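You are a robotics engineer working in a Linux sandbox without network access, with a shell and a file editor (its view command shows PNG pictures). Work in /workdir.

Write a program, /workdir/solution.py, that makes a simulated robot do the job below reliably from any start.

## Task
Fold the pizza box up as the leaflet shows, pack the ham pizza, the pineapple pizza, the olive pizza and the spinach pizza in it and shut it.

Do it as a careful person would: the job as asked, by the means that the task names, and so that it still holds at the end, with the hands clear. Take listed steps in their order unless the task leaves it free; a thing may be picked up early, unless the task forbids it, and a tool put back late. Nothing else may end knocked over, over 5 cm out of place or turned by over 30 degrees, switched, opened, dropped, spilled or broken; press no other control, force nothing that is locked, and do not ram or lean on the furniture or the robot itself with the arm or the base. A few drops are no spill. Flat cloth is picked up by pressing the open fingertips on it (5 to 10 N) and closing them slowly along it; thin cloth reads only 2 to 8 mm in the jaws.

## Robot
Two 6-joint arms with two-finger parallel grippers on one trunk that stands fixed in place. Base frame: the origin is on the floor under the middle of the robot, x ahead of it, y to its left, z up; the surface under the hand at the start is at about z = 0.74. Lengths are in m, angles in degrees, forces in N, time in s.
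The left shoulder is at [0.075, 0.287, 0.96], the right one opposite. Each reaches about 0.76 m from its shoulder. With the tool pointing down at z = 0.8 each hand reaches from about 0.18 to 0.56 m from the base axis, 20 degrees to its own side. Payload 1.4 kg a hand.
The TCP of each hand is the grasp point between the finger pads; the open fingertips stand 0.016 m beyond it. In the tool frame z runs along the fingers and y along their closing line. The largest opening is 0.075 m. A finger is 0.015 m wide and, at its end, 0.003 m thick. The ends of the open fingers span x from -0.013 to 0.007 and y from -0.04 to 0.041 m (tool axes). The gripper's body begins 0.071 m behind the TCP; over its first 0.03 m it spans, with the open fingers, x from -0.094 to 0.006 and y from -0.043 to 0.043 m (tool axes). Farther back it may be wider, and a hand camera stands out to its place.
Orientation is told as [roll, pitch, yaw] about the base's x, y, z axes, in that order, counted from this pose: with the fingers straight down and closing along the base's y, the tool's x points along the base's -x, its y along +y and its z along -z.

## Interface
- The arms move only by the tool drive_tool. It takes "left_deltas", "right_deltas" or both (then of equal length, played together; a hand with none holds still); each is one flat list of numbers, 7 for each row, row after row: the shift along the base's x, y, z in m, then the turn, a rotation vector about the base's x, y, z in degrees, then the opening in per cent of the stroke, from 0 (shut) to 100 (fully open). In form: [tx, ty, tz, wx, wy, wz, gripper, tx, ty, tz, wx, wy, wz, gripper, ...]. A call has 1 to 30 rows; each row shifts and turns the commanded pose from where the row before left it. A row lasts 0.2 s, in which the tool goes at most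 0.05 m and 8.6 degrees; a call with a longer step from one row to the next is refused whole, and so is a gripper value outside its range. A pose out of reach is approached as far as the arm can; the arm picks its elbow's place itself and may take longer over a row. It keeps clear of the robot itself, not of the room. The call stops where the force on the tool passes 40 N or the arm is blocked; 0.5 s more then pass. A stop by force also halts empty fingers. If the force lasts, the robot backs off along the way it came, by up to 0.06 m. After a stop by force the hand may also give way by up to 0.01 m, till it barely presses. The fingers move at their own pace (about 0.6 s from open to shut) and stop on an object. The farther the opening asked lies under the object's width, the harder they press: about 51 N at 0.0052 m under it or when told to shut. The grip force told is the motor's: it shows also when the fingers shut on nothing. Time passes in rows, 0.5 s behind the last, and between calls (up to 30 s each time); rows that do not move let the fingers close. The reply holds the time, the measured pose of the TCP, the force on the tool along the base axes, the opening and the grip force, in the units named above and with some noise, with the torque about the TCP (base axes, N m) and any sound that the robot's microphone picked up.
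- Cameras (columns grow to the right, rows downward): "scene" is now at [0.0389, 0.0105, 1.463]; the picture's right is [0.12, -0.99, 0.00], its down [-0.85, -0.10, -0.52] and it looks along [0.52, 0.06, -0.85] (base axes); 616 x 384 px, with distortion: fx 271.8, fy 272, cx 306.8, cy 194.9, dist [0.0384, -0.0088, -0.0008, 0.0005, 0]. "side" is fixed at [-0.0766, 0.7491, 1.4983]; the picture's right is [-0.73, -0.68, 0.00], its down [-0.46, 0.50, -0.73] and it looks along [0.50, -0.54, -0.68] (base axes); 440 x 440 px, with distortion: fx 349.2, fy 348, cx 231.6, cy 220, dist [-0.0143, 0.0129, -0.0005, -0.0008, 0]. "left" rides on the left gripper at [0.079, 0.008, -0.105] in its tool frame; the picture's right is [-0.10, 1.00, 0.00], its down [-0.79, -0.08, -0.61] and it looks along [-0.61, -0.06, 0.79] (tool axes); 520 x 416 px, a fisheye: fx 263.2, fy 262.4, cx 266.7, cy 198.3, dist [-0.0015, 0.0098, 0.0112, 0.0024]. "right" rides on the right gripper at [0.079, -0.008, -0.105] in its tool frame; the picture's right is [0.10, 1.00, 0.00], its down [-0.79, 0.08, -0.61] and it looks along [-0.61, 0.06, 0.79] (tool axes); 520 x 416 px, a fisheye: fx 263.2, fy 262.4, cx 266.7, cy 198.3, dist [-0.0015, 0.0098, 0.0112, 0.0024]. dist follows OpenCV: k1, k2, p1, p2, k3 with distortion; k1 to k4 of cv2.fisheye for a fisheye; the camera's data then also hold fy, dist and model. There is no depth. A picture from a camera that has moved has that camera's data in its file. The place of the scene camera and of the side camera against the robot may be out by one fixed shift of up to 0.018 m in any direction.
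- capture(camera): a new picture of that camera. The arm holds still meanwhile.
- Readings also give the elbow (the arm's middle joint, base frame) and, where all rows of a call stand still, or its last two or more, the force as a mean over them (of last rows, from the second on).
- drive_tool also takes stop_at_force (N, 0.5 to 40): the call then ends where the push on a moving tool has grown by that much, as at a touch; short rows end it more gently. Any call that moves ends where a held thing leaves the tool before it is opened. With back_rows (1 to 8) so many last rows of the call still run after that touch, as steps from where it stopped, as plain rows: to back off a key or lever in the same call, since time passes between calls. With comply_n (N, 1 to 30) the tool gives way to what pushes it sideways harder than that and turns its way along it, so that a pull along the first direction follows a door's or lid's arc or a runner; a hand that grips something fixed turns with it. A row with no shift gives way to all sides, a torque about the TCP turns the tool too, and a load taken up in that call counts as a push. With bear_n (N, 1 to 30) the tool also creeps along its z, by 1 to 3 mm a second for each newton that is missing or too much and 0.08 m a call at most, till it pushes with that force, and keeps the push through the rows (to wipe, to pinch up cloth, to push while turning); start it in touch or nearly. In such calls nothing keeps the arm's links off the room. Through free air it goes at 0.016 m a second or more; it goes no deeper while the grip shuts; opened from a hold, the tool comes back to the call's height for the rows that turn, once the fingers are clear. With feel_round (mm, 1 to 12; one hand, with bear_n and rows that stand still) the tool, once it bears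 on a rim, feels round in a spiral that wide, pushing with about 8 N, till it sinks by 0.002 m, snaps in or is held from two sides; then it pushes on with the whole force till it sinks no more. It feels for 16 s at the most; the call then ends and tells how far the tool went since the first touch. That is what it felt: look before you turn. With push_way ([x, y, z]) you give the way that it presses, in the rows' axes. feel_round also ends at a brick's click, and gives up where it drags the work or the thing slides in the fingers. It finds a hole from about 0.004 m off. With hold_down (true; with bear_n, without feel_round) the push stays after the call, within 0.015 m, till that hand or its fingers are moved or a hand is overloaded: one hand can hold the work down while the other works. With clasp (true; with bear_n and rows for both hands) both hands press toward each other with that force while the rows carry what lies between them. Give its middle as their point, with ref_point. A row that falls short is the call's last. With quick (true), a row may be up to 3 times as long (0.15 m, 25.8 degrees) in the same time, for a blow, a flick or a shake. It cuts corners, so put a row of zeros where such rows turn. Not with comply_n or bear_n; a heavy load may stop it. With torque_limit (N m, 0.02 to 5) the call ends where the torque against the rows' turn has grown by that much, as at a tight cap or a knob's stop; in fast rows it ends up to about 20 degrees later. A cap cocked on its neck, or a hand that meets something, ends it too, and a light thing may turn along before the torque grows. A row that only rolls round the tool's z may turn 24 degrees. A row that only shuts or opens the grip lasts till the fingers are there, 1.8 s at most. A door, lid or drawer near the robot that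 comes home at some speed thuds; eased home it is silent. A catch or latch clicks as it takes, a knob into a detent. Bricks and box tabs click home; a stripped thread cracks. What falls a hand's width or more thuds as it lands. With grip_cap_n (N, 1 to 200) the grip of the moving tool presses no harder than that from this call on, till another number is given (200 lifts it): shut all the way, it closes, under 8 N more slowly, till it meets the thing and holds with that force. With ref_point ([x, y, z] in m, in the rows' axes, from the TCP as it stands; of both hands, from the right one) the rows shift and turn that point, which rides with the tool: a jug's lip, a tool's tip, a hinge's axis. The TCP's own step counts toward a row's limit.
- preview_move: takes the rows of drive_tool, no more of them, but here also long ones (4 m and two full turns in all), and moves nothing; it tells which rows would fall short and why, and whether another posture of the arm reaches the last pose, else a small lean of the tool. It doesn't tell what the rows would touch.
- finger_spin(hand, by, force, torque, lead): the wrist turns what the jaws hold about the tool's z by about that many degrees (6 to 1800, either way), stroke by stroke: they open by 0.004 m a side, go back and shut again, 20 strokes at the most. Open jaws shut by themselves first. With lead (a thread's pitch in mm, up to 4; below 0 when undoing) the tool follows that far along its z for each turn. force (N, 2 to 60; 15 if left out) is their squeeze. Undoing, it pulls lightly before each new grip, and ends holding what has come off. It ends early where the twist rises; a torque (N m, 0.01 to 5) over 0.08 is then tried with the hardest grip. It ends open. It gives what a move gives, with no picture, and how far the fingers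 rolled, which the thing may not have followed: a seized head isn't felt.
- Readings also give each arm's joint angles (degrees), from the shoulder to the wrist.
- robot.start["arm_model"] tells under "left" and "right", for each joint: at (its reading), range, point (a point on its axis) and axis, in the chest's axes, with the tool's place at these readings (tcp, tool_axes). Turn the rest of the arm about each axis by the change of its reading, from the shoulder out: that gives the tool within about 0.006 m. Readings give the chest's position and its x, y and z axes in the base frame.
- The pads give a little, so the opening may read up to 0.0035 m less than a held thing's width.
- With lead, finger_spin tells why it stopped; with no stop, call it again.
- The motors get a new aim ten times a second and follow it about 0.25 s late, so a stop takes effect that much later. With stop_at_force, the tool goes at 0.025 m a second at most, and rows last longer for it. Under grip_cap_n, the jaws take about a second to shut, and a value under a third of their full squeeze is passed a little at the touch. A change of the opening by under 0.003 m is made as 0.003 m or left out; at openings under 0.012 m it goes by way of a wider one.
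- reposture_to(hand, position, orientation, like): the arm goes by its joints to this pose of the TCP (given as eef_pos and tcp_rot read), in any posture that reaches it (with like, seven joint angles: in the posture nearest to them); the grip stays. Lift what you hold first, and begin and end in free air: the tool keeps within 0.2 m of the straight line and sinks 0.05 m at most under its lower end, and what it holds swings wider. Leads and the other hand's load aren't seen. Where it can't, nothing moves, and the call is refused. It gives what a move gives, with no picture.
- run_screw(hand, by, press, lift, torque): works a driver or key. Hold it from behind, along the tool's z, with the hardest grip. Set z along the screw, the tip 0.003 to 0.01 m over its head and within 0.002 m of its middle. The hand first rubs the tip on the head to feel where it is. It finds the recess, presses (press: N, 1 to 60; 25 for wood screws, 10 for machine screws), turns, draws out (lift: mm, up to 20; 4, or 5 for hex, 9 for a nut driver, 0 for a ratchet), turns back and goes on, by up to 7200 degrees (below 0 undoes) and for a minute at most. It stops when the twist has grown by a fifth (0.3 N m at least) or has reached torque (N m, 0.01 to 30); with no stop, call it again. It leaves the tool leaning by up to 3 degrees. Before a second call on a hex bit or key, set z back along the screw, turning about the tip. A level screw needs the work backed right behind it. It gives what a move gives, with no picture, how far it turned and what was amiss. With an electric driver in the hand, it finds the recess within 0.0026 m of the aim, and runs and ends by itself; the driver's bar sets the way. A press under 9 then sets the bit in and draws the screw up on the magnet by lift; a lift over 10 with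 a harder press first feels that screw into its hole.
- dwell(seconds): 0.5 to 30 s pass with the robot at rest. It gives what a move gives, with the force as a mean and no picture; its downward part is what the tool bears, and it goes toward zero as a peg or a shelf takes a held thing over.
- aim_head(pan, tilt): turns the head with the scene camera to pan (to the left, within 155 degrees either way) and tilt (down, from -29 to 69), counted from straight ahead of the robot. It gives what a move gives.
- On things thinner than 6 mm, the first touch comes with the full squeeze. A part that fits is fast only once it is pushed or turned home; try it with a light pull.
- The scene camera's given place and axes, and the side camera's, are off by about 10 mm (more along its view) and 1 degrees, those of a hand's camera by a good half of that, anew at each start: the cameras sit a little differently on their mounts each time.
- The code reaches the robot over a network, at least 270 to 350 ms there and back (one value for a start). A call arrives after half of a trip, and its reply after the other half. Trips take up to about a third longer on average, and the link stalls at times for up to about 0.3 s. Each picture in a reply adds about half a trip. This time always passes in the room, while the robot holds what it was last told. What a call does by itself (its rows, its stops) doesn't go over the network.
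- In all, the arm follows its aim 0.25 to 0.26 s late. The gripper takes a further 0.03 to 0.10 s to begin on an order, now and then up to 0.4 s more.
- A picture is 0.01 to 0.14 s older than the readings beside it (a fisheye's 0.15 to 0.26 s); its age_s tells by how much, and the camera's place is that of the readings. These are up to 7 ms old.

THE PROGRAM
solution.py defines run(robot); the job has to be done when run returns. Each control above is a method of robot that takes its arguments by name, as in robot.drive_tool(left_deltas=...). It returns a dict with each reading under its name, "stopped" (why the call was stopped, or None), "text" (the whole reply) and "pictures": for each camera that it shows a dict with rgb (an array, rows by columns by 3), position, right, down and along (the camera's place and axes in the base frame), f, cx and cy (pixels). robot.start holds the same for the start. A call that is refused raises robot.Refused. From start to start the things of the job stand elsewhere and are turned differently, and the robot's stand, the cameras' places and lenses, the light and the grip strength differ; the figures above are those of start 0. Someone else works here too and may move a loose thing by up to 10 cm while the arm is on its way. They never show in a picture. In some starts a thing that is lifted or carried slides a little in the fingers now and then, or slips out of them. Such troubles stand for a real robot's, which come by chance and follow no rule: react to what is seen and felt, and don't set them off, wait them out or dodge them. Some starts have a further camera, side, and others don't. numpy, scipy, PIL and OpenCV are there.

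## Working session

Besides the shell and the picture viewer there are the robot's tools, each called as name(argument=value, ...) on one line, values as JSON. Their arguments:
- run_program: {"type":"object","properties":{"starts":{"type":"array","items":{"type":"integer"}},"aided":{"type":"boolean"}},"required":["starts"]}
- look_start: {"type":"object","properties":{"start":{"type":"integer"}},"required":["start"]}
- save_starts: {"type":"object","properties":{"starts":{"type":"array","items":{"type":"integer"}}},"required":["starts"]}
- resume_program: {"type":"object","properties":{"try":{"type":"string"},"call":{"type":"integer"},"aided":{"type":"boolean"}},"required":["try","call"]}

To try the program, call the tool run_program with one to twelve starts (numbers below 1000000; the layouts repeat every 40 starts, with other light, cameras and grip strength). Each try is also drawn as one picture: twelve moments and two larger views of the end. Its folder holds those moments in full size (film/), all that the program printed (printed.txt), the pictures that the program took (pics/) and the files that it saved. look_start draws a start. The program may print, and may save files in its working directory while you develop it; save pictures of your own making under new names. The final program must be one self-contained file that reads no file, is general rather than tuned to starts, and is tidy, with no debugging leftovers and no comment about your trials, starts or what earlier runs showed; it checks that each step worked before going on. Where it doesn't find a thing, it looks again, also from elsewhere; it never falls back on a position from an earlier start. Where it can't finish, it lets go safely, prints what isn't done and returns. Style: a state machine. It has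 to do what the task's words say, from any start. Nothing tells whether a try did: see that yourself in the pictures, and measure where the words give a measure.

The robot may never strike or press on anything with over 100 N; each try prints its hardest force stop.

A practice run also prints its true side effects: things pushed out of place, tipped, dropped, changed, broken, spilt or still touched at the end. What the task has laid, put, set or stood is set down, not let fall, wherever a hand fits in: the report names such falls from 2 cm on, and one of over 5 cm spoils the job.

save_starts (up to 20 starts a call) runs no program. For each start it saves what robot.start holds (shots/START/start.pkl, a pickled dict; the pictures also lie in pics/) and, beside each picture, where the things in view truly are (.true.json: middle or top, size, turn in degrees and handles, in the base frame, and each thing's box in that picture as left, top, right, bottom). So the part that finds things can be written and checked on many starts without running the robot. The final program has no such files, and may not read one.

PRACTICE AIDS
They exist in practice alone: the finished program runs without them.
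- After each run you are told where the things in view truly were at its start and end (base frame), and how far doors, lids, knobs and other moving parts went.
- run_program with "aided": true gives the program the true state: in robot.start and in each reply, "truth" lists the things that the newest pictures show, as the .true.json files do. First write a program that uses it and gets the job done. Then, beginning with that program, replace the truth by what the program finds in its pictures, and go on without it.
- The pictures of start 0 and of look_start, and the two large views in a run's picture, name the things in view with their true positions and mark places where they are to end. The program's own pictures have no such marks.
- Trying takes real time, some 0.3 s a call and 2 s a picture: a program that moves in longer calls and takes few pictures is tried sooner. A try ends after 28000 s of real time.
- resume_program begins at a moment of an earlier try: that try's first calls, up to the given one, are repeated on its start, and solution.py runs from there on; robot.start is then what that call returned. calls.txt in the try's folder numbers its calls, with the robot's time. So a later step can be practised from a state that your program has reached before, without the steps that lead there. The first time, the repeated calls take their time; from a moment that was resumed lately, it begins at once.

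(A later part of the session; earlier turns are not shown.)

```bash
cd /workdir; cat src/motion.py src/dev1.py
```

```text
import numpy as np
import cv2
from scipy.spatial.transform import Rotation

HANDS = ('left', 'right')
DOWN = np.diag([-1.0, 1.0, -1.0])
JOINTS = [0, 1, 3, 4, 5, 6]
STIFFNESS = np.array([80.0, 80.0, 80.0, 10.0, 10.0, 10.0])
DRAG = np.radians([0.33, 1.05, 0.85, 0.55, 0.55, 0.55])
SAG = np.radians([-0.04, 0.08, -0.35, 0.0, 0.0, 0.0])
STROKE = 0.075


def turn(axis, degrees):
    return Rotation.from_euler(axis, degrees, degrees=True).as_matrix()


def rotation(vector):
    return cv2.Rodrigues(np.asarray(vector, float))[0]


def rotvec(matrix):
    return Rotation.from_matrix(matrix).as_rotvec()


class Chain:
    """Kinematics of one arm."""

    def __init__(self, model, chest):
        self.rest = np.radians(model['at'])[JOINTS]
        self.limits = np.radians(model['range'])[JOINTS]
        self.points = np.array(model['point'])[JOINTS] + chest
        axes = np.array(model['axis'])[JOINTS]
        self.axes = axes / np.linalg.norm(axes, axis=1)[:, None]
        self.tcp = np.array(model['tcp']) + chest
        self.tool = Rotation.from_matrix(np.array(model['tool_axes']).T).as_matrix()

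    def forward(self, q, point=np.zeros(3)):
        rot, shift = np.eye(3), np.zeros(3)
        points, axes = np.empty((6, 3)), np.empty((6, 3))
        for i in range(6):
            points[i], axes[i] = rot @ self.points[i] + shift, rot @ self.axes[i]
            step = rotation(self.axes[i] * (q[i] - self.rest[i]))
            shift = shift + rot @ (self.points[i] - step @ self.points[i])
            rot = rot @ step
        tool = rot @ self.tool
        place = rot @ self.tcp + shift + tool @ point
        return place, tool, np.vstack([np.cross(axes, place - points).T, axes.T])

    def inverse(self, place, tool, q, point=np.zeros(3), margin=0.0):
        weight = np.array([1, 1, 1, 0.1, 0.1, 0.1])
        for _ in range(30):
            p, r, jac = self.forward(q, point)
            error = np.r_[place - p, rotvec(tool @ r.T)] * weight
            if np.linalg.norm(error) < 1e-4:
                break
            jac = jac * weight[:, None]
            step = jac.T @ np.linalg.solve(jac @ jac.T + 2e-5 * np.eye(6), error)
            step *= min(1.0, 0.4 / np.abs(step).max())
            q = np.clip(q + step, self.limits[:, 0] + margin, self.limits[:, 1] - margin)
        return q, np.linalg.norm(error)


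class Pose:
    """A point of the fingers at a place, with the tool's axes, the opening and the force it should exert."""

    def __init__(self, place, tool, gap=0.0, finger=0, push=(0, 0, 0), speed=0.15, grip=False, spot=(-0.001, 0.016)):
        self.spot = spot
        self.place, self.tool, self.gap, self.finger = np.array(place, float), tool, gap, finger
        self.push, self.speed, self.grip = np.array(push, float), speed, grip

    def point(self, gap=None):
        return np.array([self.spot[0], self.finger * (self.gap if gap is None else gap) / 2, self.spot[1]])

    def but(self, **changes):
        return Pose(**{**self.__dict__, **changes})


class Arm:
    """Turns wanted poses into rows, allowing for the joints' give and friction."""

    def __init__(self, name, start):
        self.name = name
        self.chain = Chain(start['arm_model'][name], np.array(start['chest position']))
        self.read(start)
        self.reset()

    def read(self, reply):
        n = self.name
        self.tcp = np.array(reply[n + '_eef_pos'])
        self.tool = turn('xyz', reply[n + '_tcp_rot']) @ DOWN
        self.width = reply[n + '_width']
        self.force = np.array(reply[n + '_wrist_force'])
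        self.q = self.chain.inverse(self.tcp, self.tool, np.radians(reply[n + '_joint angles'])[JOINTS])[0]

    def reset(self):
        self.aim = self.tcp, self.tool
        gap = self.want.gap if hasattr(self, 'want') else self.width
        self.want = Pose(np.zeros(3), self.tool, gap)
        self.want.place = self.tcp + self.tool @ self.want.point()
        self.q_want, self.lead, self.trim = self.q, np.zeros(6), np.zeros(6)

    def tip(self, finger=None):
        pose = self.want if finger is None else self.want.but(finger=finger)
        return self.tcp + self.tool @ pose.point(self.width)

    def row(self, place, tool, point, push, gap):
        q, miss = self.chain.inverse(place, tool, self.q_want, point, np.radians(2))
        self.miss = max(self.miss, miss)
        self.lead = np.clip(self.lead + (q - self.q_want) / np.radians(0.15), -1, 1)
        self.q_want = q
        give = self.chain.forward(q, point)[2][:3].T @ push / STIFFNESS
        aim = np.clip(q + SAG + DRAG * self.lead + give + self.trim, *self.chain.limits.T)
        p, r, _ = self.chain.forward(aim)
        shift, twist = p - self.aim[0], np.degrees(rotvec(r @ self.aim[1].T))
        self.aim = p, r
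        count = int(max(np.linalg.norm(shift) / 0.049, np.linalg.norm(twist) / 8.5)) + 1
        return [[*(shift / count), *(twist / count), min(100.0, 100 * gap / STROKE)]] * count

    def rows(self, path):
        rows, self.miss = [], 0.0
        for goal in path:
            old = self.want
            twist = rotvec(goal.tool @ old.tool.T)
            count = int(max(np.linalg.norm(goal.place - old.place) / (0.2 * goal.speed), np.linalg.norm(twist) / np.radians(7),
                            np.linalg.norm(goal.push - old.push) / 5, abs(goal.gap - old.gap) / 0.02)) + 1
            for s in np.arange(1, count + 1) / count:
                rows += self.row(old.place + s * (goal.place - old.place), rotation(s * twist) @ old.tool,
                                 old.point() + s * (goal.point() - old.point()), old.push + s * (goal.push - old.push),
                                 0.0 if goal.grip else old.gap + s * (goal.gap - old.gap))
            self.want = goal
        return rows

import pickle
np.set_printoptions(precision=4,suppress=True,linewidth=200)
class B:
    def __init__(s,robot,resume=None):
        s.r=robot; s.shown=[]; s.strict=True; s.T={}; s.log=[]
        if resume:
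            s.log=pickle.load(open('/workdir/runs/%s/log.pkl'%resume[0],'rb'))[:resume[1]+1]
            s.arms={h:Arm(h,s.log[0][0]) for h in HANDS}
            for r,st in s.log:
                for t in r.get('truth',[]) or []: s.T[t['name'].replace('pizza box ','')]=t
                if 'left_eef_pos' in r: s.last=r
            for h,a in s.arms.items():
                a.read(s.last); a.reset(); st=s.log[-1][1][h]
                if isinstance(st,dict): a.__dict__.update(st); a.want=Pose(**st['want'])
                else: a.aim=st; a.want.gap=0 if a.width<0.002 else a.width
        else:
            s.arms={h:Arm(h,robot.start) for h in HANDS}; s.note(robot.start)
        s.L=s.arms['left']; s.R=s.arms['right']
    def note(s,r):
        for t in r.get('truth',[]) or []: s.T[t['name'].replace('pizza box ','')]=t
        if 'left_eef_pos' in r:
            s.last=r
            for a in s.arms.values(): a.read(r)
        s.log.append(({k:v for k,v in r.items() if k!='pictures'},{h:dict(aim=a.aim,want=dict(a.want.__dict__),q_want=a.q_want,lead=a.lead,trim=a.trim) for h,a in s.arms.items()}))
        return r
    def save(s): pickle.dump(s.log,open('log.pkl','wb'))
    def box(s):
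        t=s.T['pizza box']; return np.array([*t['centre'][:2],0.74]),turn('z',t['yaw']+90)
    def P(s,u,v,z,rot=np.eye(3),gap=0,finger=0,F=(0,0,0),sp=0.15,grip=False):
        o,Rb=s.frame
        return Pose(o+Rb@np.array([u,v,z])/1000,Rb@rot@DOWN,gap/1000,finger,Rb@np.array(F,float),sp,grip)
    def angles(s):
        ab=lambda n:{'lid':'lid','lid flap':'flap'}.get(n,''.join(w[0] for w in n.split()))
        return ' '.join('%s=%.0f'%(ab(n),t['now']) for n,t in sorted(s.T.items()) if 'now' in t and abs(t['now'])>1.6)
    def pic(s,c='scene'): return s.note(s.r.capture(camera=c))
    def go(s,tag='',hold=0,kw={},cap=None,**paths):
        kw=dict(kw)
        if cap: kw['grip_cap_n']=cap
        rows={h:s.arms[h].rows(p if isinstance(p,list) else [p]) for h,p in paths.items()}
        n=max(map(len,rows.values()))+hold
        for h in rows: rows[h]+=[[0]*6+[rows[h][-1][6]]]*(n-len(rows[h]))
        for i in range(0,n,30):
            r=s.note(s.r.drive_tool(**{h+'_deltas':[float(x) for row in rows[h][i:i+30] for x in row] for h in rows},**kw))
            if r['stopped'] or 'out of reach' in r['text']:
                print('STOP',r['stopped'],[l for l in r['text'].split('\n') if 'out of reach' in l]); s.save()
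                if s.strict: s.show(tag,rows); raise SystemExit
                for h in HANDS: s.arms[h].reset()
                break
        if tag: s.show(tag,rows)
        return r
    def show(s,tag,hands=()):
        o,Rb=s.box(); txt=''; r=s.last
        f=lambda v:' '.join('%d'%round(x) for x in v)
        for h in hands:
            a=s.arms[h]
            txt+=' %s[%s] e[%s] F[%s] M[%s] w%.0f/%.0f%s'%(h[0].upper(),f(1000*Rb.T@(a.tip()-o)),f(1000*Rb.T@(a.tip()-a.want.place)),f(-Rb.T@a.force),f(-10*Rb.T@np.array(r[h+'_moment'])),1000*a.width,r[h+'_grasp_force'],' MISS %.3f'%a.miss if a.miss>0.002 else '')
        extra=[l for l in r['text'].split('\n') if not l.startswith(('clock','left_','right_','chest','head','left joints','right joints','stopped','stops so')) and 'out of reach' not in (l)]
        t=s.T['pizza box']
        ang=s.angles().split(); new=[x for x in ang if x not in s.shown]+[x.split('=')[0]+'=0' for x in s.shown if x.split('=')[0] not in [y.split('=')[0] for y in ang]]; s.shown=ang
        print('%d %s%s | %s %.0f %s %s'%(len(s.log)-1,tag,txt,f(1000*np.array(t['centre'])),t['yaw']+90,' '.join(new),extra or ''))
X=lambda a:turn('x',a)
Y=lambda a:turn('y',a)
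Z=lambda a:turn('z',a)
sin=lambda a:np.sin(np.radians(a))
cos=lambda a:np.cos(np.radians(a))
UP=np.array([0,0,1.])
def lean(n,deg): return rotation(np.cross(UP,[n[0],n[1],0])*np.radians(deg))
class Flap:
    def __init__(s,b,h,c,n,W,yaw=0,pitch=0):
        s.b,s.h,s.W=b,h,W; s.c=np.array([*c,0.]); s.n=np.array([*n,0.]); s.a=b.arms[h]
        y=Z(yaw)[:,1]; s.f=-np.sign(y@s.n); s.base=Z(yaw)@Y(pitch); s.t0=0; s.slant=0
    def pose(s,d,t,gap,F,z=3,share=0,**k):
        R=lean(s.n,t+s.t0)@s.base; p=s.c-d*s.n+z*UP-s.f*share*gap*R[:,1]
        return s.b.P(*p,R,gap,s.f*(1-2*share),F=-F*(UP+s.slant*s.n),**k)
    def go(s,tag,p,**k): return s.b.go(tag,**{s.h:p},**k)
    def share(s,r,F):
        m=s.b.frame[1].T@np.array(r[s.h+'_moment']); return 0.5-m@np.cross(UP,s.n)/(F*s.a.width)
    def level(s,d,gap,F,t=-3):
        s.go('',s.pose(d,t,gap,0,50),hold=1)
        r=s.go('land',[s.pose(d,t,gap,0,8,sp=0.1),s.pose(d,t,gap,F)],hold=1)
        for k in range(14):
            t+=1; r=s.go('',s.pose(d,t,gap,F,share=0.2))
            if s.share(r,F)>0.25: break
        print('level',t,'%.2f'%s.share(r,F)); s.t0+=t
def ear_path(b,side,end,angles,r=38,h=33,tilt=20,pitch=0,ths=72):
    e1=np.array([end,0,0.]); e2=np.array([0,side*cos(ths),sin(ths)]); e3=np.array([0,-side*sin(ths),cos(ths)])
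    out=[]
    for a in angles:
        d=cos(a)*e1+sin(a)*e3; t=-sin(a)*e1+cos(a)*e3
        back=1.5+7*abs(cos(a))+(14 if t[0]>0 else 4)*abs(sin(a))
        p=np.array([86*end,94*side,1.5])+h*e2+r*d-back*t
        out.append(b.P(*p,lean((0,side),tilt)@Y(pitch),F=t*(1.5 if a>0 else 0),sp=0.08))
    return out
```

```bash
cd /workdir; cat src/dev2.py
```

```text
def chain(fw,wt,iw,s):
    d=lambda a:np.array([-cos(a),0,sin(a)]); a=fw+wt+iw
    return np.array([-89,0,1.5])+48*d(fw)+7*d(fw+wt)+s*d(a),np.array([sin(a),0,cos(a)])
def wait(b,t):
    b.note(b.r.dwell(seconds=t))
def overfold(b,f,F=25,d=30,cap=13,phi=38,t=14):
    f.go('',f.pose(d,-3,75,0,z=70))
    f.go('land',[f.pose(d,-3,75,0,z=10),f.pose(d,-3,75,F)],hold=1)
    f.go('shut',[f.pose(d,-3,55,F,grip=True),f.pose(d,-phi,20,F,grip=True)],cap=cap,hold=2)
    wait(b,t); b.show('held',[f.h])
    f.go('off',[f.pose(d,-25,50,5),f.pose(d,-5,75,0,z=10),f.pose(d,0,75,0,z=100)],cap=200)
def outline(R,depth,faces=(-1,1)):
    """Corners of the shut fingers (mm from the tip), cut off at that height over the tip."""
    out=[]
    for x0,dx in ((5,0),(-5,-0.84)):
        for s in faces:
            p=R@DOWN@np.array([x0,3*s,0]); d=R@DOWN@np.array([dx,0.305*s,-1])
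            out+=[p,p+d*np.clip((depth-p[2])/max(d[2],0.05),0,60)]
    return np.array(out)
def on_ear(side,end,a,r,z,R,faces=(-1,1)):
    d=np.array([end*cos(a),-side*sin(a),0]); t=np.array([-end*sin(a),-side*cos(a),0])
    pts=outline(R,48-z,faces); h=pts@t; w=np.exp((h-h.max())/1.5); c=w@pts/w.sum()
    return np.array([86*end,94*side,z])+(r-c@d)*d-(1.5+h.max())*t,t
def ear_pose(b,side,end,a,load=1):
    if end>0: R=lean((0,side),25)@Y(-5)
    elif side>0: R=lean((0,side),10)@Y(-22)@Z(97)
    else: R=lean((0,side),25)@Y(-5)@Z(160)
    d=np.array([end*cos(a),-side*sin(a),0]); t=np.array([-end*sin(a),-side*cos(a),0])
    p=np.array([86*end,94*side,np.interp(a,[35,80],[10,16])])+38*d-6*t
    return b.P(*p,R,F=load*np.interp(a,[-10,20,150],[0,1,3.5])*t,sp=0.08)
def ear_pinch(b,side,end,a,lam,pitch,load=1):
    R=lean((0,side),lam)@Y(pitch)
    p,t=on_ear(side,end,a,41,np.interp(a,[50,100],[30,34]),R,(0,-side))
    gap=(95.5+np.interp(a,[110,130],[10,-1])-side*p[1])/cos(lam)
    return b.P(*p,R,gap,-side,F=load*np.interp(a,[60,100,150],[0,2.5,1.5])*np.array([-end,0,0]),sp=0.06)
def hold_on(b,hand,u,v,R,F=13,tag=''):
    b.go('',**{hand:[b.P(u,v,100,R),b.P(u,v,14,R)]},hold=1)
    b.go(tag,**{hand:[b.P(u,v,3,R,sp=0.04),b.P(u,v,3,R,F=(0,0,-F))]},hold=1)
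def hold_off(b,hand):
    p=b.arms[hand].want.but(push=np.zeros(3),speed=0.15)
    b.go('',**{hand:[p,p.but(place=p.place+[0,0,0.1])]})
def ears(b,t=10,sides=(1,-1),ends=(-1,1),first=True):
    P=b.P
    above=lambda p,h:p.but(place=p.place+[0,0,h],speed=0.15)
    for side in sides:
        w,o=HANDS[::side]
        b.go('',**{w:P(0,side*170,110,lean((0,side),30))})
        hold_on(b,o,0,-side*35,lean((0,-side),25))
        for end in ends:
            b.frame=b.box()
            E=lambda a,load=1:[ear_pose(b,side,end,x,load) for x in a]
            if first:
                p=E([-35])[0]
                b.go('',**{w:[above(p,0.07),p]},hold=1)
                b.go('50',**{w:E([0,25,50])})
                b.go('95',**{w:E([65,80,95])},hold=8)
                ps=E([75],0.5)+E([55,30],0)
                b.go('off',**{w:ps+[above(ps[-1],0.06)]})
            lam,pitch=(12,-25 if end>0 else -10) if side<0 else (3,-10 if end>0 else 0)
            E=lambda a,load=1:[ear_pinch(b,side,end,x,lam,pitch,load) for x in a]
            p=E([28])[0]
            b.go('',**{w:[above(p,0.04),p]},hold=1)
            top=143 if end<0 else 157
            b.go('110',**{w:E([60,85,110])})
            b.go('top',**{w:E([130,top])},hold=1)
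            wait(b,t); b.show('held')
            ps=E([125,110],0.5)+E([90,70],0)
            b.go('off',**{w:ps+[above(ps[-1],0.05)]})
        hold_off(b,o)
        b.go('',**{w:P(0,side*170,110,lean((0,side),20))})
def servo(b,tag,hand,poses,limit=15,tol=2.5,tries=3,**k):
    a=b.arms[hand]; extra=getattr(a,'extra',np.zeros(3))
    for p in poses:
        for i in range(tries):
            b.go('',**{hand:p.but(push=p.push+extra)},**k)
            e=p.place-a.tip()
            J=a.chain.forward(a.q,p.point())[2][:3]
            if np.linalg.norm(e)<tol/1000: break
            extra=extra+0.8*np.linalg.solve((J/STIFFNESS)@J.T,e)
            extra*=min(1,limit/np.linalg.norm(extra))
        b.show(tag+' %d x%s'%(i,np.round(b.frame[1].T@extra).astype(int)),[hand])
    a.extra=extra
def drag(b,du,R=np.eye(3),u=0,v=0):
    P=b.P; s=np.sign(du)
    b.go('',left=[P(u,v,100,R),P(u,v,8,R),P(u,v,3,R,F=(0,0,-10))],hold=1)
    b.go('drag',left=[P(u,v,3,R,F=(4*s,0,-10)),P(u+du+3*s,v,3,R,F=(4*s,0,-10),sp=0.05)],hold=1)
    b.go('up',left=[P(u+du,v,3,R),P(u+du,v,100,R)])
    b.frame=b.box()
def prebend(b):
    P=b.P
    b.go('',left=P(-122,25,90,Z(-90),75,1))
    f=Flap(b,'left',(-141,20),(-1,0),48,yaw=-90,pitch=0); F=23; d=15; f.slant=0.15
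    f.level(d,71,F)
    f.go('shut',f.pose(d,0,48+d,F,share=0.2,grip=True),cap=16,hold=3)
    w=1000*f.a.width
    f.go('roll',f.pose(d,-32,w-3,F,grip=True),cap=16)
    f.go('off',[f.pose(d,-15,70,5),f.pose(d,-3,75,0,z=12)],hold=1,cap=200)
    d=19; b.frame=b.box()
    f.go('land',f.pose(d,-2,75,F),hold=1)
    f.go('shut',f.pose(d,-2,66,F,grip=True),cap=12,hold=4)
    f.go('roll',f.pose(d,-40,54,F,grip=True),cap=12)
    f.go('off',[f.pose(d,-15,70,5),f.pose(d,-3,75,0,z=12)],hold=1,cap=200)
    return f
def inner3(b,t=12):
    f=Flap(b,'left',(-141,22),(-1,0),48,yaw=-90,pitch=0); F=23; d=30; f.slant=0.15; f.t0=1
    f.go('',f.pose(d,-2,75,0,z=12))
    f.go('land',[f.pose(d,-2,75,0,sp=0.04),f.pose(d,-2,75,F)],hold=1)
    f.go('shut',f.pose(d,-2,66,F,grip=True),cap=13,hold=4)
    f.go('roll',f.pose(d,-20,56,F,grip=True),cap=13,hold=1)
    f.go('roll',f.pose(d,-35,40,F,grip=True),cap=18,hold=2)
    f.go('roll',f.pose(d,-43,24,F,grip=True),cap=22,hold=2)
    wait(b,t); b.show('held',['left'])
    f.a.want.gap=f.a.width
    f.go('off',[f.pose(d,-40,50,15),f.pose(d,-25,70,5),f.pose(d,-5,75,0,z=10),f.pose(d,0,75,0,z=80)],cap=200)
RF=lambda t,s=-20:lean((-1,0),t)@Z(-90)@Y(s)
def front_up(b,v=12):
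    P=b.P; R=RF
    b.go('',left=[P(-144,v,80,R(0),40),P(-144,v,26,R(0),40)])
    hold_on(b,'right',5,-40,lean((0,-1),30),15,'hold')
    b.go('pinch',left=P(-144,v,26,R(0),3,grip=True),cap=15,hold=4)
    def G(fw,**k):
        p,t=chain(fw,3,90,25)
        return P(*(p+[0,v,0]),R(-fw-3),3,grip=True,sp=0.06,**k)
    b.go('lift',left=[G(fw,F=np.array([sin(fw),0,cos(fw)])*1.5) for fw in (15,30,44)],hold=8)
    p=G(21)
    b.go('back',left=p)
    b.go('open',left=[p.but(gap=0.03,grip=False),P(-163,v,30,R(0),75,-1),P(-160,v,8,R(12),75,-1)],cap=200,hold=1)
    front_raise(b,v)
def front_raise(b,v):
    P=b.P; R=RF; path=[]
    for fw,lam in ((20,14),(35,20),(50,26),(65,32),(75,38),(84,45)):
        c=np.array([-89-56*cos(fw)-1.5*sin(fw),v,1.5+55*sin(fw)])
        e=np.interp(fw,[20,60,84],[14,20,26])
        d=np.array([sin(lam),0,-cos(lam)]) if lam<90-fw else np.array([cos(fw),0,-sin(fw)])
        path.append(P(*(c+e*d+[1,0,0]),R(lam),75,-1,F=np.array([sin(fw),0,cos(fw)*0.5])*2,sp=0.06))
    servo(b,'raise','left',path,limit=6,tries=2)
def strokes(b,f,F=23,cap=14):
    W=f.W; d=18
    f.go('',f.pose(d,-3,W+d+7,0,z=90))
    f.level(d,W+d+7,F)
    f.go('shut',f.pose(d,0,W+d,F,share=0.2,grip=True),cap=cap,hold=3)
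    w=1000*f.a.width
    f.go('roll',f.pose(d,-30,w-3,F,grip=True),cap=cap)
    f.a.want.gap=f.a.width
    f.go('off',[f.pose(d,-15,70,5),f.pose(d,-3,75,0,z=12)],hold=1,cap=200)
    d=24; b.frame=b.box()
    f.go('land',f.pose(d,-2,70,F),hold=1)
    f.go('shut',f.pose(d,-2,W+d,F,grip=True),cap=11,hold=4)
    f.go('roll',f.pose(d,-42,45,F,grip=True),cap=11)
    f.a.want.gap=f.a.width
    f.go('off',[f.pose(d,-15,70,5),f.pose(d,-3,75,0,z=12)],hold=1,cap=200)
def stroke3(b,f,F=23,d=32,t=12):
    b.frame=b.box()
    f.go('land',[f.pose(d,-2,75,0,z=12),f.pose(d,-2,75,0,sp=0.04),f.pose(d,-2,75,F)],hold=1)
    f.go('shut',f.pose(d,-2,66,F,grip=True),cap=11,hold=4)
    f.go('roll',f.pose(d,-20,50,F,grip=True),cap=11,hold=1)
    f.go('roll',f.pose(d,-35,35,F,grip=True),cap=15,hold=2)
    f.go('roll',f.pose(d,-43,20,F,grip=True),cap=18,hold=2)
    wait(b,t); b.show('held',['left'])
    f.a.want.gap=f.a.width
    f.go('off',[f.pose(d,-40,45,15),f.pose(d,-25,70,5),f.pose(d,-5,75,0,z=10),f.pose(d,0,75,0,z=80)],cap=200)
def on_lid(Bw,L,s,n,v=0):
    """Point s along the lid from its hinge, n off its inner face."""
    t=Bw+L
    return np.array([89+48*cos(Bw)+s*cos(t)-n*sin(t),v,1.5+48*sin(Bw)+s*sin(t)+n*cos(t)]),np.array([-sin(t),0,cos(t)])
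def slide(b,u,du,R=np.eye(3),v=0,F=9):
    P=b.P; s=np.sign(du)
    b.go('',left=[P(u,v,100,R),P(u,v,8,R),P(u,v,3,R,F=(0,0,-F))],hold=1)
    b.go('drag',left=[P(u,v,3,R,F=(0.6*F*s,0,-F)),P(u+du+5*s,v,3,R,F=(0.6*F*s,0,-F),sp=0.05)],hold=1)
    b.go('up',left=[P(u+du,v,3,R),P(u+du,v,100,R)])
    b.frame=b.box()
def back_up(b,t=10):
    P=b.P
    def G(th,gap=3,load=1,dn=0,**k):
        p,n=on_lid(min(th,90),max(th-90,0)+0,113,16+dn,91)
        return P(*p,Y(np.interp(th,[0,100],[-12,-72])),gap,F=load*1.2*n*(th>0),**k)
    b.go('',left=[G(0,40,dn=70),G(0,40)],hold=1)
    hold_on(b,'right',-40,-45,lean((-1,0),8)@Z(90)@Y(-27),13,'hold')
    b.go('pinch',left=G(0,grip=True),cap=12,hold=4)
    b.go('45',left=[G(a,grip=True,sp=0.1) for a in (15,30,45)])
    b.go('100',left=[G(a,grip=True,sp=0.1) for a in (60,75,90,100)],hold=2)
    wait(b,t); b.show('held',['left'])
    b.go('back',left=[G(a,grip=True,load=0,sp=0.1) for a in (85,70,55)],hold=1)
    b.go('open',left=[G(55,30,0),G(55,30,0,dn=60)],cap=200)
    hold_off(b,'right')
def shutter(b,v=0,pitch=-12):
    P=b.P
    def H(Bw,L,dz=0,du=0,load=1):
        c,n=on_lid(Bw,L,168,-2,v)
        return P(*(c+[du,0,-18+dz]),RF(0,pitch),75,1,F=load*1.0*n,sp=0.1)
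    def K(th,tilt,gap,F=1.5,Bw=90,s=None):
        c,n=on_lid(Bw,th-Bw,s or np.interp(th,[90,130],[148,120]),-3,v)
        return P(*c,RF(tilt,pitch),gap,1,F=F*n,sp=0.08)
    return H,K
def pack(b,name,u,v):
    R=Z(35)@Y(-24)@DOWN; c=np.array(b.T[name]['centre']); c[2]=0.75
    spot=(-0.001,0.012)
    G=lambda p,h,gap,**k:Pose(p+[0,0,h/1000],R,gap/1000,spot=spot,**k)
    b.go('',right=[G(c,100,75),G(c,30,75)],hold=1)
    b.go('down',right=G(c,6,75,speed=0.05),hold=2)
    b.go('grip',right=G(c,6,52,grip=True),hold=8,cap=4.5)
    b.go('lift',right=G(c,100,52,grip=True),hold=1)
    o,Rb=b.box(); p=o+Rb@np.array([u,v,3])/1000
    b.go('over',right=[G(p,90,52,grip=True),G(p,40,52,grip=True)],hold=1)
    b.go('set',right=G(p,3,52,grip=True,speed=0.05),hold=2)
    print(1000*Rb.T@(np.array(b.T[name]['centre'])-o),b.T[name]['tilt'])
    b.R.want.gap=b.R.width
    b.go('open',right=G(p,3,62),hold=3)
    q=G(p,3,62); q.place=q.place+0.1*(Z(35)@Y(-10))[:,2]
    b.go('up',right=q)
    print(1000*Rb.T@(np.array(b.T[name]['centre'])-o),b.T[name]['tilt'])
def carry(b,x,y,yaw,u=10):
    P=b.P
    G=lambda z,gap,**k:P(u,94,z,Y(-5),gap,**k)
    b.go('',left=[G(110,36),G(30,36)],hold=1)
    b.go('pinch',left=G(30,3,grip=True),cap=20,hold=4)
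    b.frame=(np.array([x,y,0.74]),Z(yaw))
    b.go('carry',left=G(30,3,grip=True,sp=0.08),hold=2)
    b.go('open',left=[G(30,24),G(110,24)],cap=200)
    b.frame=b.box()
```

```bash
cd /workdir; for r in 038 045 047 050 051 052; do echo "=== $r"; f=$(ls -d runs/${r}_*)/solution.py; sed -n '/^def run/,$p' $f; cat $(ls -d runs/${r}_*)/printed.txt | head -40; done
```

```text
=== 038
def run(robot):
    b=B(robot,('031_start0',71)); b.frame=b.box(); P=b.P
    for side,u,cap,phi in ((1,0,20,48),(-1,-20,28,52)):
        f=Flap(b,'left',(u,94*side),(0,side),48); F=23; d=42; f.slant=0.2
        f.go('',f.pose(d,-3,75,0,z=90))
        f.go('land',[f.pose(d,-3,75,0,z=10),f.pose(d,-3,75,0,sp=0.04),f.pose(d,-3,75,F)],hold=1)
        f.go('a',[f.pose(d,-20,52,F),f.pose(d,-38,38,F)],cap=cap)
        f.go('b',[f.pose(d,-phi,22,F,grip=True)],cap=cap,hold=6)
        wait(b,5); b.show('held',[f.h]); b.pic('left')
        wait(b,8); b.show('held',[f.h])
        f.go('off',[f.pose(d,-30,50,5),f.pose(d,-5,75,0,z=10),f.pose(d,0,75,0,z=100)],cap=200)
        b.pic(); b.show('free'); b.frame=b.box()
    b.save()
73 land L[-4 51 1] e[-4 -1 -2] F[0 -4 -26] M[8 -1 0] w74/0 | 376 142 741 -1 ls=79 rs=81 
74 a L[-4 48 2] e[-4 -4 -1] F[5 -8 -25] M[4 1 0] w39/0 | 376 142 741 -1 ls=120 
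75 b L[-4 61 12] e[-4 9 9] F[0 -5 -24] M[-3 0 0] w4/16 | 376 142 741 -1 lbe=-24 lfe=-24 ls=147 
76 held L[-4 61 12] e[-4 9 9] F[5 -9 -26] M[-6 0 0] w4/22 | 376 142 741 -1 lbe=-27 lfe=-27 ls=148 
78 held L[-4 62 12] e[-4 9 9] F[3 -6 -24] M[-5 -1 0] w4/23 | 376 141 741 -1 lbe=-30 lfe=-30 
79 off L[10 54 99] e[10 1 -1] F[1 1 2] M[-1 1 -1] w75/0 | 376 141 741 -1 lbe=-13 lfe=-12 ls=89 
80 free | 376 141 741 -1  
82 land L[-28 -48 1] e[-8 4 -2] F[-2 5 -25] M[-9 -1 0] w74/0 | 376 141 741 -1  
83 a L[-28 -46 0] e[-8 6 -3] F[0 7 -27] M[-4 1 0] w39/0 | 376 141 741 -1 rs=122 
84 b L[-26 -62 12] e[-6 -9 9] F[-1 7 -24] M[2 1 -1] w3/15 | 377 142 741 -2 rbe=-24 rfe=-24 rs=147 
85 held L[-26 -62 12] e[-6 -9 9] F[1 6 -24] M[5 0 0] w3/28 | 377 142 741 -2 rbe=-29 rfe=-28 rs=148 
87 held L[-26 -62 11] e[-6 -8 8] F[1 6 -24] M[5 0 0] w3/29 | 377 143 741 -2 rbe=-32 rfe=-31 rs=149 
88 off L[-12 -64 99] e[9 -9 -1] F[0 -1 2] M[1 0 1] w75/0 | 378 144 741 -2 ls=88 rbe=-14 rfe=-13 rs=89 
89 free | 378 144 741 -2  
=== 045
def run(robot):
    b=B(robot,('043_start0',184)); b.frame=b.box(); P=b.P; R=RF; v=12
    front_up(b,v)
    b.frame=b.box()
    N=lambda z,t,gap,F=(3,0),**k:P(-92,v,z,R(t),gap,-1,F=(F[0],0,F[1]),sp=0.06,**k)
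    servo(b,'lean','left',[N(30,45,75,(2,0))],limit=8,tries=3)
    b.go('close',left=N(30,45,50).but(push=b.L.want.push),hold=1,cap=25)
    b.pic('left')
    for z,t,g,F in ((30,40,43,(2,-2)),(29,33,37,(1,-3)),(28,24,30,(1,-4)),(26,16,24,(2,-3)),(24,8,17,(2,-2)),(22,0,10,(2,0))):
        servo(b,'press','left',[N(z,t,g,F)],limit=8,tries=2,hold=2)
    b.go('squeeze',left=b.L.want.but(grip=True),hold=4,cap=200)
    b.pic('left')
    b.save()
187 hold R[3 -42 1] e[-2 -2 -2] F[1 2 -18] M[0 0 0] w0/40 | 414 143 741 1 iw=90 lbe=94 lfe=88 ls=87 rbe=93 rfe=84 rs=88 wt=3 
188 pinch L[-144 15 23] e[0 3 -3] F[2 1 -3] M[-1 0 0] w3/17 | 414 143 741 1 iw=88 wt=2 
189 lift L[-113 16 57] e[-3 4 0] F[11 -3 -1] M[0 1 1] w3/17 | 414 143 741 1 fw=44 iw=89 rs=87 wt=4 
190 back L[-132 15 46] e[-2 3 2] F[-5 0 1] M[-1 0 2] w3/17 | 414 143 741 1 fw=25 iw=86 wt=3 
191 open L[-163 14 8] e[-3 2 0] F[-5 1 3] M[0 -1 1] w75/0 | 414 143 741 1 fw=20 iw=88 
193 raise 1 x[0 0 0] L[-137 10 7] e[1 -2 0] F[6 0 -3] M[0 -1 -1] w75/1 | 414 143 741 1  
195 raise 1 x[ 2  0 -5] L[-132 11 19] e[-2 -1 1] F[0 1 2] M[0 -1 -1] w75/1 | 415 143 741 1 fw=31 
197 raise 1 x[ 4  1 -4] L[-127 12 24] e[-9 0 -3] F[-1 4 1] M[1 -3 0] w75/2 | 415 143 741 1 fw=37 rs=86 
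199 raise 1 x[ 5  0 -4] L[-107 16 30] e[-2 5 -2] F[0 1 2] M[0 -3 0] w75/2 | 415 144 741 1 fw=57 rfe=85 
201 raise 1 x[-1  1  6] L[-104 16 25] e[-6 5 -7] F[0 0 4] M[0 -1 1] w75/2 | 415 144 741 1 fw=55 
203 raise 1 x[2 0 5] L[-104 17 23] e[-9 6 -7] F[6 0 -5] M[0 -4 0] w75/2 | 416 144 741 1 fw=54 
206 lean 2 x[ 2 -2  6] L[-96 16 27] e[-2 7 -3] F[10 -3 0] M[-1 -2 -1] w75/3 | 418 145 741 0 fw=70 rfe=87 rs=85 
207 close L[-90 6 38] e[8 -2 8] F[3 -1 -5] M[-2 -3 1] w52/2 | 422 145 741 -1 fw=90 lfe=92 rfe=91 
210 press 1 x[ 4 -3 -1] L[-89 1 41] e[11 -4 11] F[8 -3 5] M[-1 0 0] w43/2 | 423 146 741 -2 lfe=91 
212 press 1 x[ 4 -3 -4] L[-90 -1 38] e[10 -6 9] F[3 -1 3] M[-1 1 0] w38/0 | 424 146 741 -2 lfe=90 rfe=90 
214 press 1 x[-2  1  5] L[-91 -2 32] e[9 -6 4] F[5 -1 -2] M[0 1 -1] w28/1 | 424 146 741 -2 fw=89 iw=119 wt=6 
STOP stopped in row 3 (left hand): the held thing left the tool; the commanded pose is now the measured one []
215  L[-91 -2 32] e[10 -7 6] F[1 0 -1] M[-1 0 0] w24/2 | 424 146 741 -2 fw=90 iw=128 rs=86 wt=7 
=== 047
def run(robot):
    b=B(robot,('046_start0',222)); b.frame=b.box(); P=b.P; R=RF; v=0
    b.strict=False
    hold_off(b,'right')
    N=lambda z,t,gap,F=(0,0),**k:P(-85.5,v,z,R(t),gap,0,F=(F[0],0,F[1]),sp=0.04,**k)
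    b.go('loosen',left=N(31,0,16),hold=2)
    b.frame=b.box()
    b.go('down',left=N(9,0,16,(0,-5)),hold=3)
    b.frame=b.box()
    for cap in (15,30,200):
        b.go('squeeze',left=N(9,0,10,(0,-5),grip=True),hold=6,cap=cap)
    b.pic('left')
    wait(b,10); b.show('held')
    for k in range(2):
        b.go('loosen',left=N(9,0,14),hold=2)
        b.go('squeeze',left=N(9,0,10,(0,-10),grip=True),hold=4)
    b.go('open',left=N(9,0,50),hold=2)
    b.pic('left')
    b.save()
224 loosen L[-83 -2 30] e[0 -2 -1] F[7 -2 -1] M[1 0 -1] w15/3 | 438 148 742 -3 fw=90 iw=127 lbe=94 lfe=90 ls=89 rbe=93 rfe=90 rs=89 wt=37 
225 down L[-85 -1 9] e[-2 -2 0] F[-1 -1 -9] M[0 -1 1] w15/5 | 435 149 741 -2 iw=125 rbe=92 wt=46 
226 squeeze L[-87 -2 7] e[-1 -1 -2] F[-4 0 -2] M[1 -1 2] w9/22 | 435 150 742 -2 fw=91 iw=122 wt=58 
227 squeeze L[-87 -2 7] e[-1 -1 -2] F[-5 1 -1] M[1 -1 1] w8/36 | 435 150 742 -2 iw=121 
228 squeeze L[-87 -2 7] e[-1 -1 -2] F[-5 1 0] M[1 -1 1] w8/36 | 435 150 742 -2  
230 held | 434 151 742 -2  
231 loosen L[-85 -1 7] e[-1 0 -2] F[-3 -1 3] M[1 0 1] w13/5 | 433 152 742 -1 fw=90 iw=123 wt=51 
232 squeeze L[-88 -1 6] e[-3 1 -3] F[-4 0 -5] M[2 -1 1] w8/50 | 434 153 742 -1 fw=91 iw=122 wt=57 
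233 loosen L[-84 -1 6] e[-3 2 -3] F[-4 1 3] M[0 0 1] w14/5 | 430 154 742 -1 fw=90 iw=124 wt=49 
234 squeeze L[-87 -2 5] e[-5 3 -4] F[-4 -1 -5] M[1 -2 1] w8/50 | 432 155 742 -1 fw=91 iw=122 ls=90 wt=57 
235 open L[-80 -1 8] e[-7 2 -1] F[0 0 1] M[1 0 0] w50/0 | 423 155 742 0 fw=84 iw=101 lfe=89 ls=89 rfe=89 wt=36 
=== 050
def run(robot):
    b=B(robot,('047_start0',234)); b.frame=b.box(); P=b.P; R=RF; v=0
    b.strict=False
    hold_on(b,'right',15,-40,lean((0,-1),30),15,'hold')
    N=lambda v,z,s,gap,F=0,Fv=0,**k:P(-85.5,v,z,R(0,s),gap,0,F=(0,Fv,-F),**{'sp':0.05,**k})
    b.L.want.gap=0.009
    b.go('loosen',left=N(0,10,-20,22),hold=2)
    b.frame=b.box()
    b.go('slide',left=[N(48,10,-15,22,Fv=2),N(48,3,-15,22,8)],hold=2)
    hold_off(b,'right')
    b.go('park',right=P(0,-330,200))
    b.frame=b.box()
    b.go('close',left=N(48,3,-15,14,10),hold=2)
    for s in (0,10,15,20,25):
        b.go('pitch%d'%s,left=N(48,3,s,14,10),hold=2)
    b.pic('left'); b.pic()
    b.save()
236 hold R[14 -44 0] e[-1 -4 -3] F[8 5 -19] M[2 6 1] w0/40 | 432 155 741 -1 fw=91 iw=122 lbe=94 lfe=90 ls=90 rbe=92 rfe=90 rs=89 wt=57 
237 loosen L[-80 0 8] e[6 0 -2] F[-6 4 -1] M[0 0 1] w22/1 | 432 155 741 -1 fw=89 iw=120 ls=89 wt=42 
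238 slide L[-82 45 3] e[4 -1 0] F[-2 2 -12] M[0 0 0] w22/0 | 433 157 741 -1 fw=90 iw=124 
240 park R[4 -330 198] e[5 2 -2] F[-9 -2 -2] M[-1 1 1] w0/39 | 433 157 741 -1  
241 close L[-83 45 3] e[2 -3 0] F[6 3 -14] M[-2 4 1] w15/14 | 433 157 741 -1 wt=46 
STOP stopped in row 5 (left hand): the held thing left the tool; the commanded pose is now the measured one []
242 pitch0 L[-85 43 2] e[0 0 0] F[0 0 -3] M[0 1 0] w13/0 | 433 157 741 -1 iw=122 ls=90 wt=53 
243 pitch10 L[-86 42 2] e[0 -6 -1] F[4 -2 -12] M[1 0 2] w13/0 | 434 157 741 -1 wt=52 
244 pitch15 L[-86 42 2] e[0 -6 -1] F[4 -3 -12] M[2 1 1] w13/0 | 434 157 741 -1  
245 pitch20 L[-86 42 4] e[-1 -6 1] F[5 -8 -16] M[19 2 4] w14/2 | 433 157 742 -1 iw=118 wt=57 
246 pitch25 L[-86 44 7] e[3 -15 4] F[5 -8 -20] M[25 1 3] w14/1 | 437 147 742 0 iw=106 wt=69 
=== 051
def run(robot):
    b=B(robot,('050_start0',246)); b.frame=b.box(); P=b.P; R=RF; v=0
    b.strict=False
    a=b.L; spot=(-0.09,-0.071)
    p=a.tcp+a.tool@np.array([spot[0],0,spot[1]]); print('palm',1000*b.frame[1].T@(p-b.frame[0]))
    G=lambda F,gap=0.012:Pose(p,a.tool,gap,0,(0,0,-F),0.05,spot=spot)
    g={F:G(F) for F in (20,24,28,32,35)}
    a.want=G(20); a.want.gap=0.014
    for F in g:
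        r=b.go('F%d'%F,left=g[F],hold=3)
    b.pic('left')
    b.go('off',left=[g[20].but(push=np.zeros(3)),g[20].but(push=np.zeros(3),gap=0.05)],hold=2)
    b.go('up',left=a.want.but(place=a.want.place+[0,0,0.08]))
    b.pic('left'); b.show('end')
    b.save()
palm [-84.7036 -68.2134  60.2183]
STOP stopped in row 4 (left hand): the held thing left the tool; the commanded pose is now the measured one []
247 F20 L[-87 47 9] e[0 0 0] F[1 0 -2] M[7 3 2] w11/2 | 437 147 741 0 fw=90 iw=113 lbe=94 lfe=90 ls=90 rbe=92 rfe=90 rs=89 wt=65 
248 F24 L[-87 -67 58] e[-2 1 -3] F[3 -4 -27] M[32 2 2] w11/1 | 437 147 741 0 iw=110 ls=89 wt=69 
249 F28 L[-90 -65 55] e[-5 3 -6] F[1 -1 -30] M[34 1 1] w11/1 | 437 147 741 0  
250 F32 L[-90 -65 55] e[-5 3 -6] F[1 -2 -33] M[37 1 2] w11/0 | 437 147 741 0  
251 F35 L[-90 -65 54] e[-5 3 -6] F[-1 -2 -36] M[40 1 0] w11/1 | 437 147 741 0  
253 off L[-77 -68 64] e[6 0 4] F[-2 0 -7] M[9 -2 0] w50/0 | 435 146 744 0 bw=-2 fw=83 iw=85 lfe=89 rfe=89 wt=47 
254 up L[-89 -68 137] e[4 0 -3] F[0 -1 4] M[0 0 1] w50/0 | 445 147 785 0 fw=50 iw=83 lfe=88 rfe=86 wt=35 
255 end | 444 148 786 0 iw=82 
=== 052
def run(robot):
    b=B(robot,('051_start0',251)); b.frame=b.box(); P=b.P; R=RF; v=0
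    b.strict=False
    a=b.L; w=a.want
    w=w.but(place=w.place+[0.002,0,-0.004])
    G=lambda F,gap=0.012,**k:w.but(push=np.array([2,0,-F]),gap=gap,**k)
    for cap in (5,10,20,200):
        b.go('cap%d'%cap,left=G(32,grip=True),hold=6,cap=cap)
    b.go('F15',left=G(15,grip=True),hold=3)
    b.go('F5',left=G(5,grip=True),hold=3)
    for F in (20,28,35):
        b.go('F%d'%F,left=G(F,grip=True),hold=3)
    b.go('cap8',left=G(35,grip=True),hold=6,cap=8)
    b.go('cap3',left=G(35,grip=True),hold=6,cap=3)
    b.pic('left')
    b.save()
252 cap5 L[-87 -64 53] e[-4 4 -3] F[5 -2 -34] M[37 2 2] w10/7 | 437 147 741 0 fw=90 iw=100 lbe=94 lfe=90 ls=89 rbe=92 rfe=90 rs=89 wt=81 ['heard: click, click']
253 cap10 L[-87 -64 53] e[-4 4 -3] F[4 -3 -33] M[38 2 2] w10/7 | 437 147 741 0 iw=99 
254 cap20 L[-87 -64 53] e[-4 4 -3] F[5 -2 -35] M[38 3 3] w9/18 | 437 147 741 0 wt=82 
255 cap200 L[-88 -64 53] e[-5 4 -3] F[5 -3 -34] M[39 3 3] w9/51 | 437 147 741 0  
256 F15 L[-85 -66 59] e[-1 2 2] F[5 0 -20] M[27 2 4] w9/51 | 438 147 742 0  
257 F5 L[-84 -66 60] e[0 2 3] F[2 -1 -12] M[17 1 4] w9/51 | 438 146 742 0  
258 F20 L[-85 -65 58] e[-1 2 2] F[7 -4 -26] M[31 3 4] w9/51 | 438 146 742 0  
259 F28 L[-87 -64 54] e[-3 3 -2] F[4 0 -29] M[33 1 3] w9/51 | 438 146 741 0  
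260 F35 L[-89 -63 53] e[-5 4 -3] F[5 -2 -36] M[39 1 2] w9/51 | 438 146 741 0  
261 cap8 L[-88 -63 53] e[-4 4 -3] F[4 0 -37] M[38 0 1] w9/11 | 438 146 742 0 iw=98 
262 cap3 L[-88 -63 52] e[-4 4 -4] F[5 -2 -36] M[39 0 1] w10/7 | 438 146 742 0 iw=96 wt=85 
```

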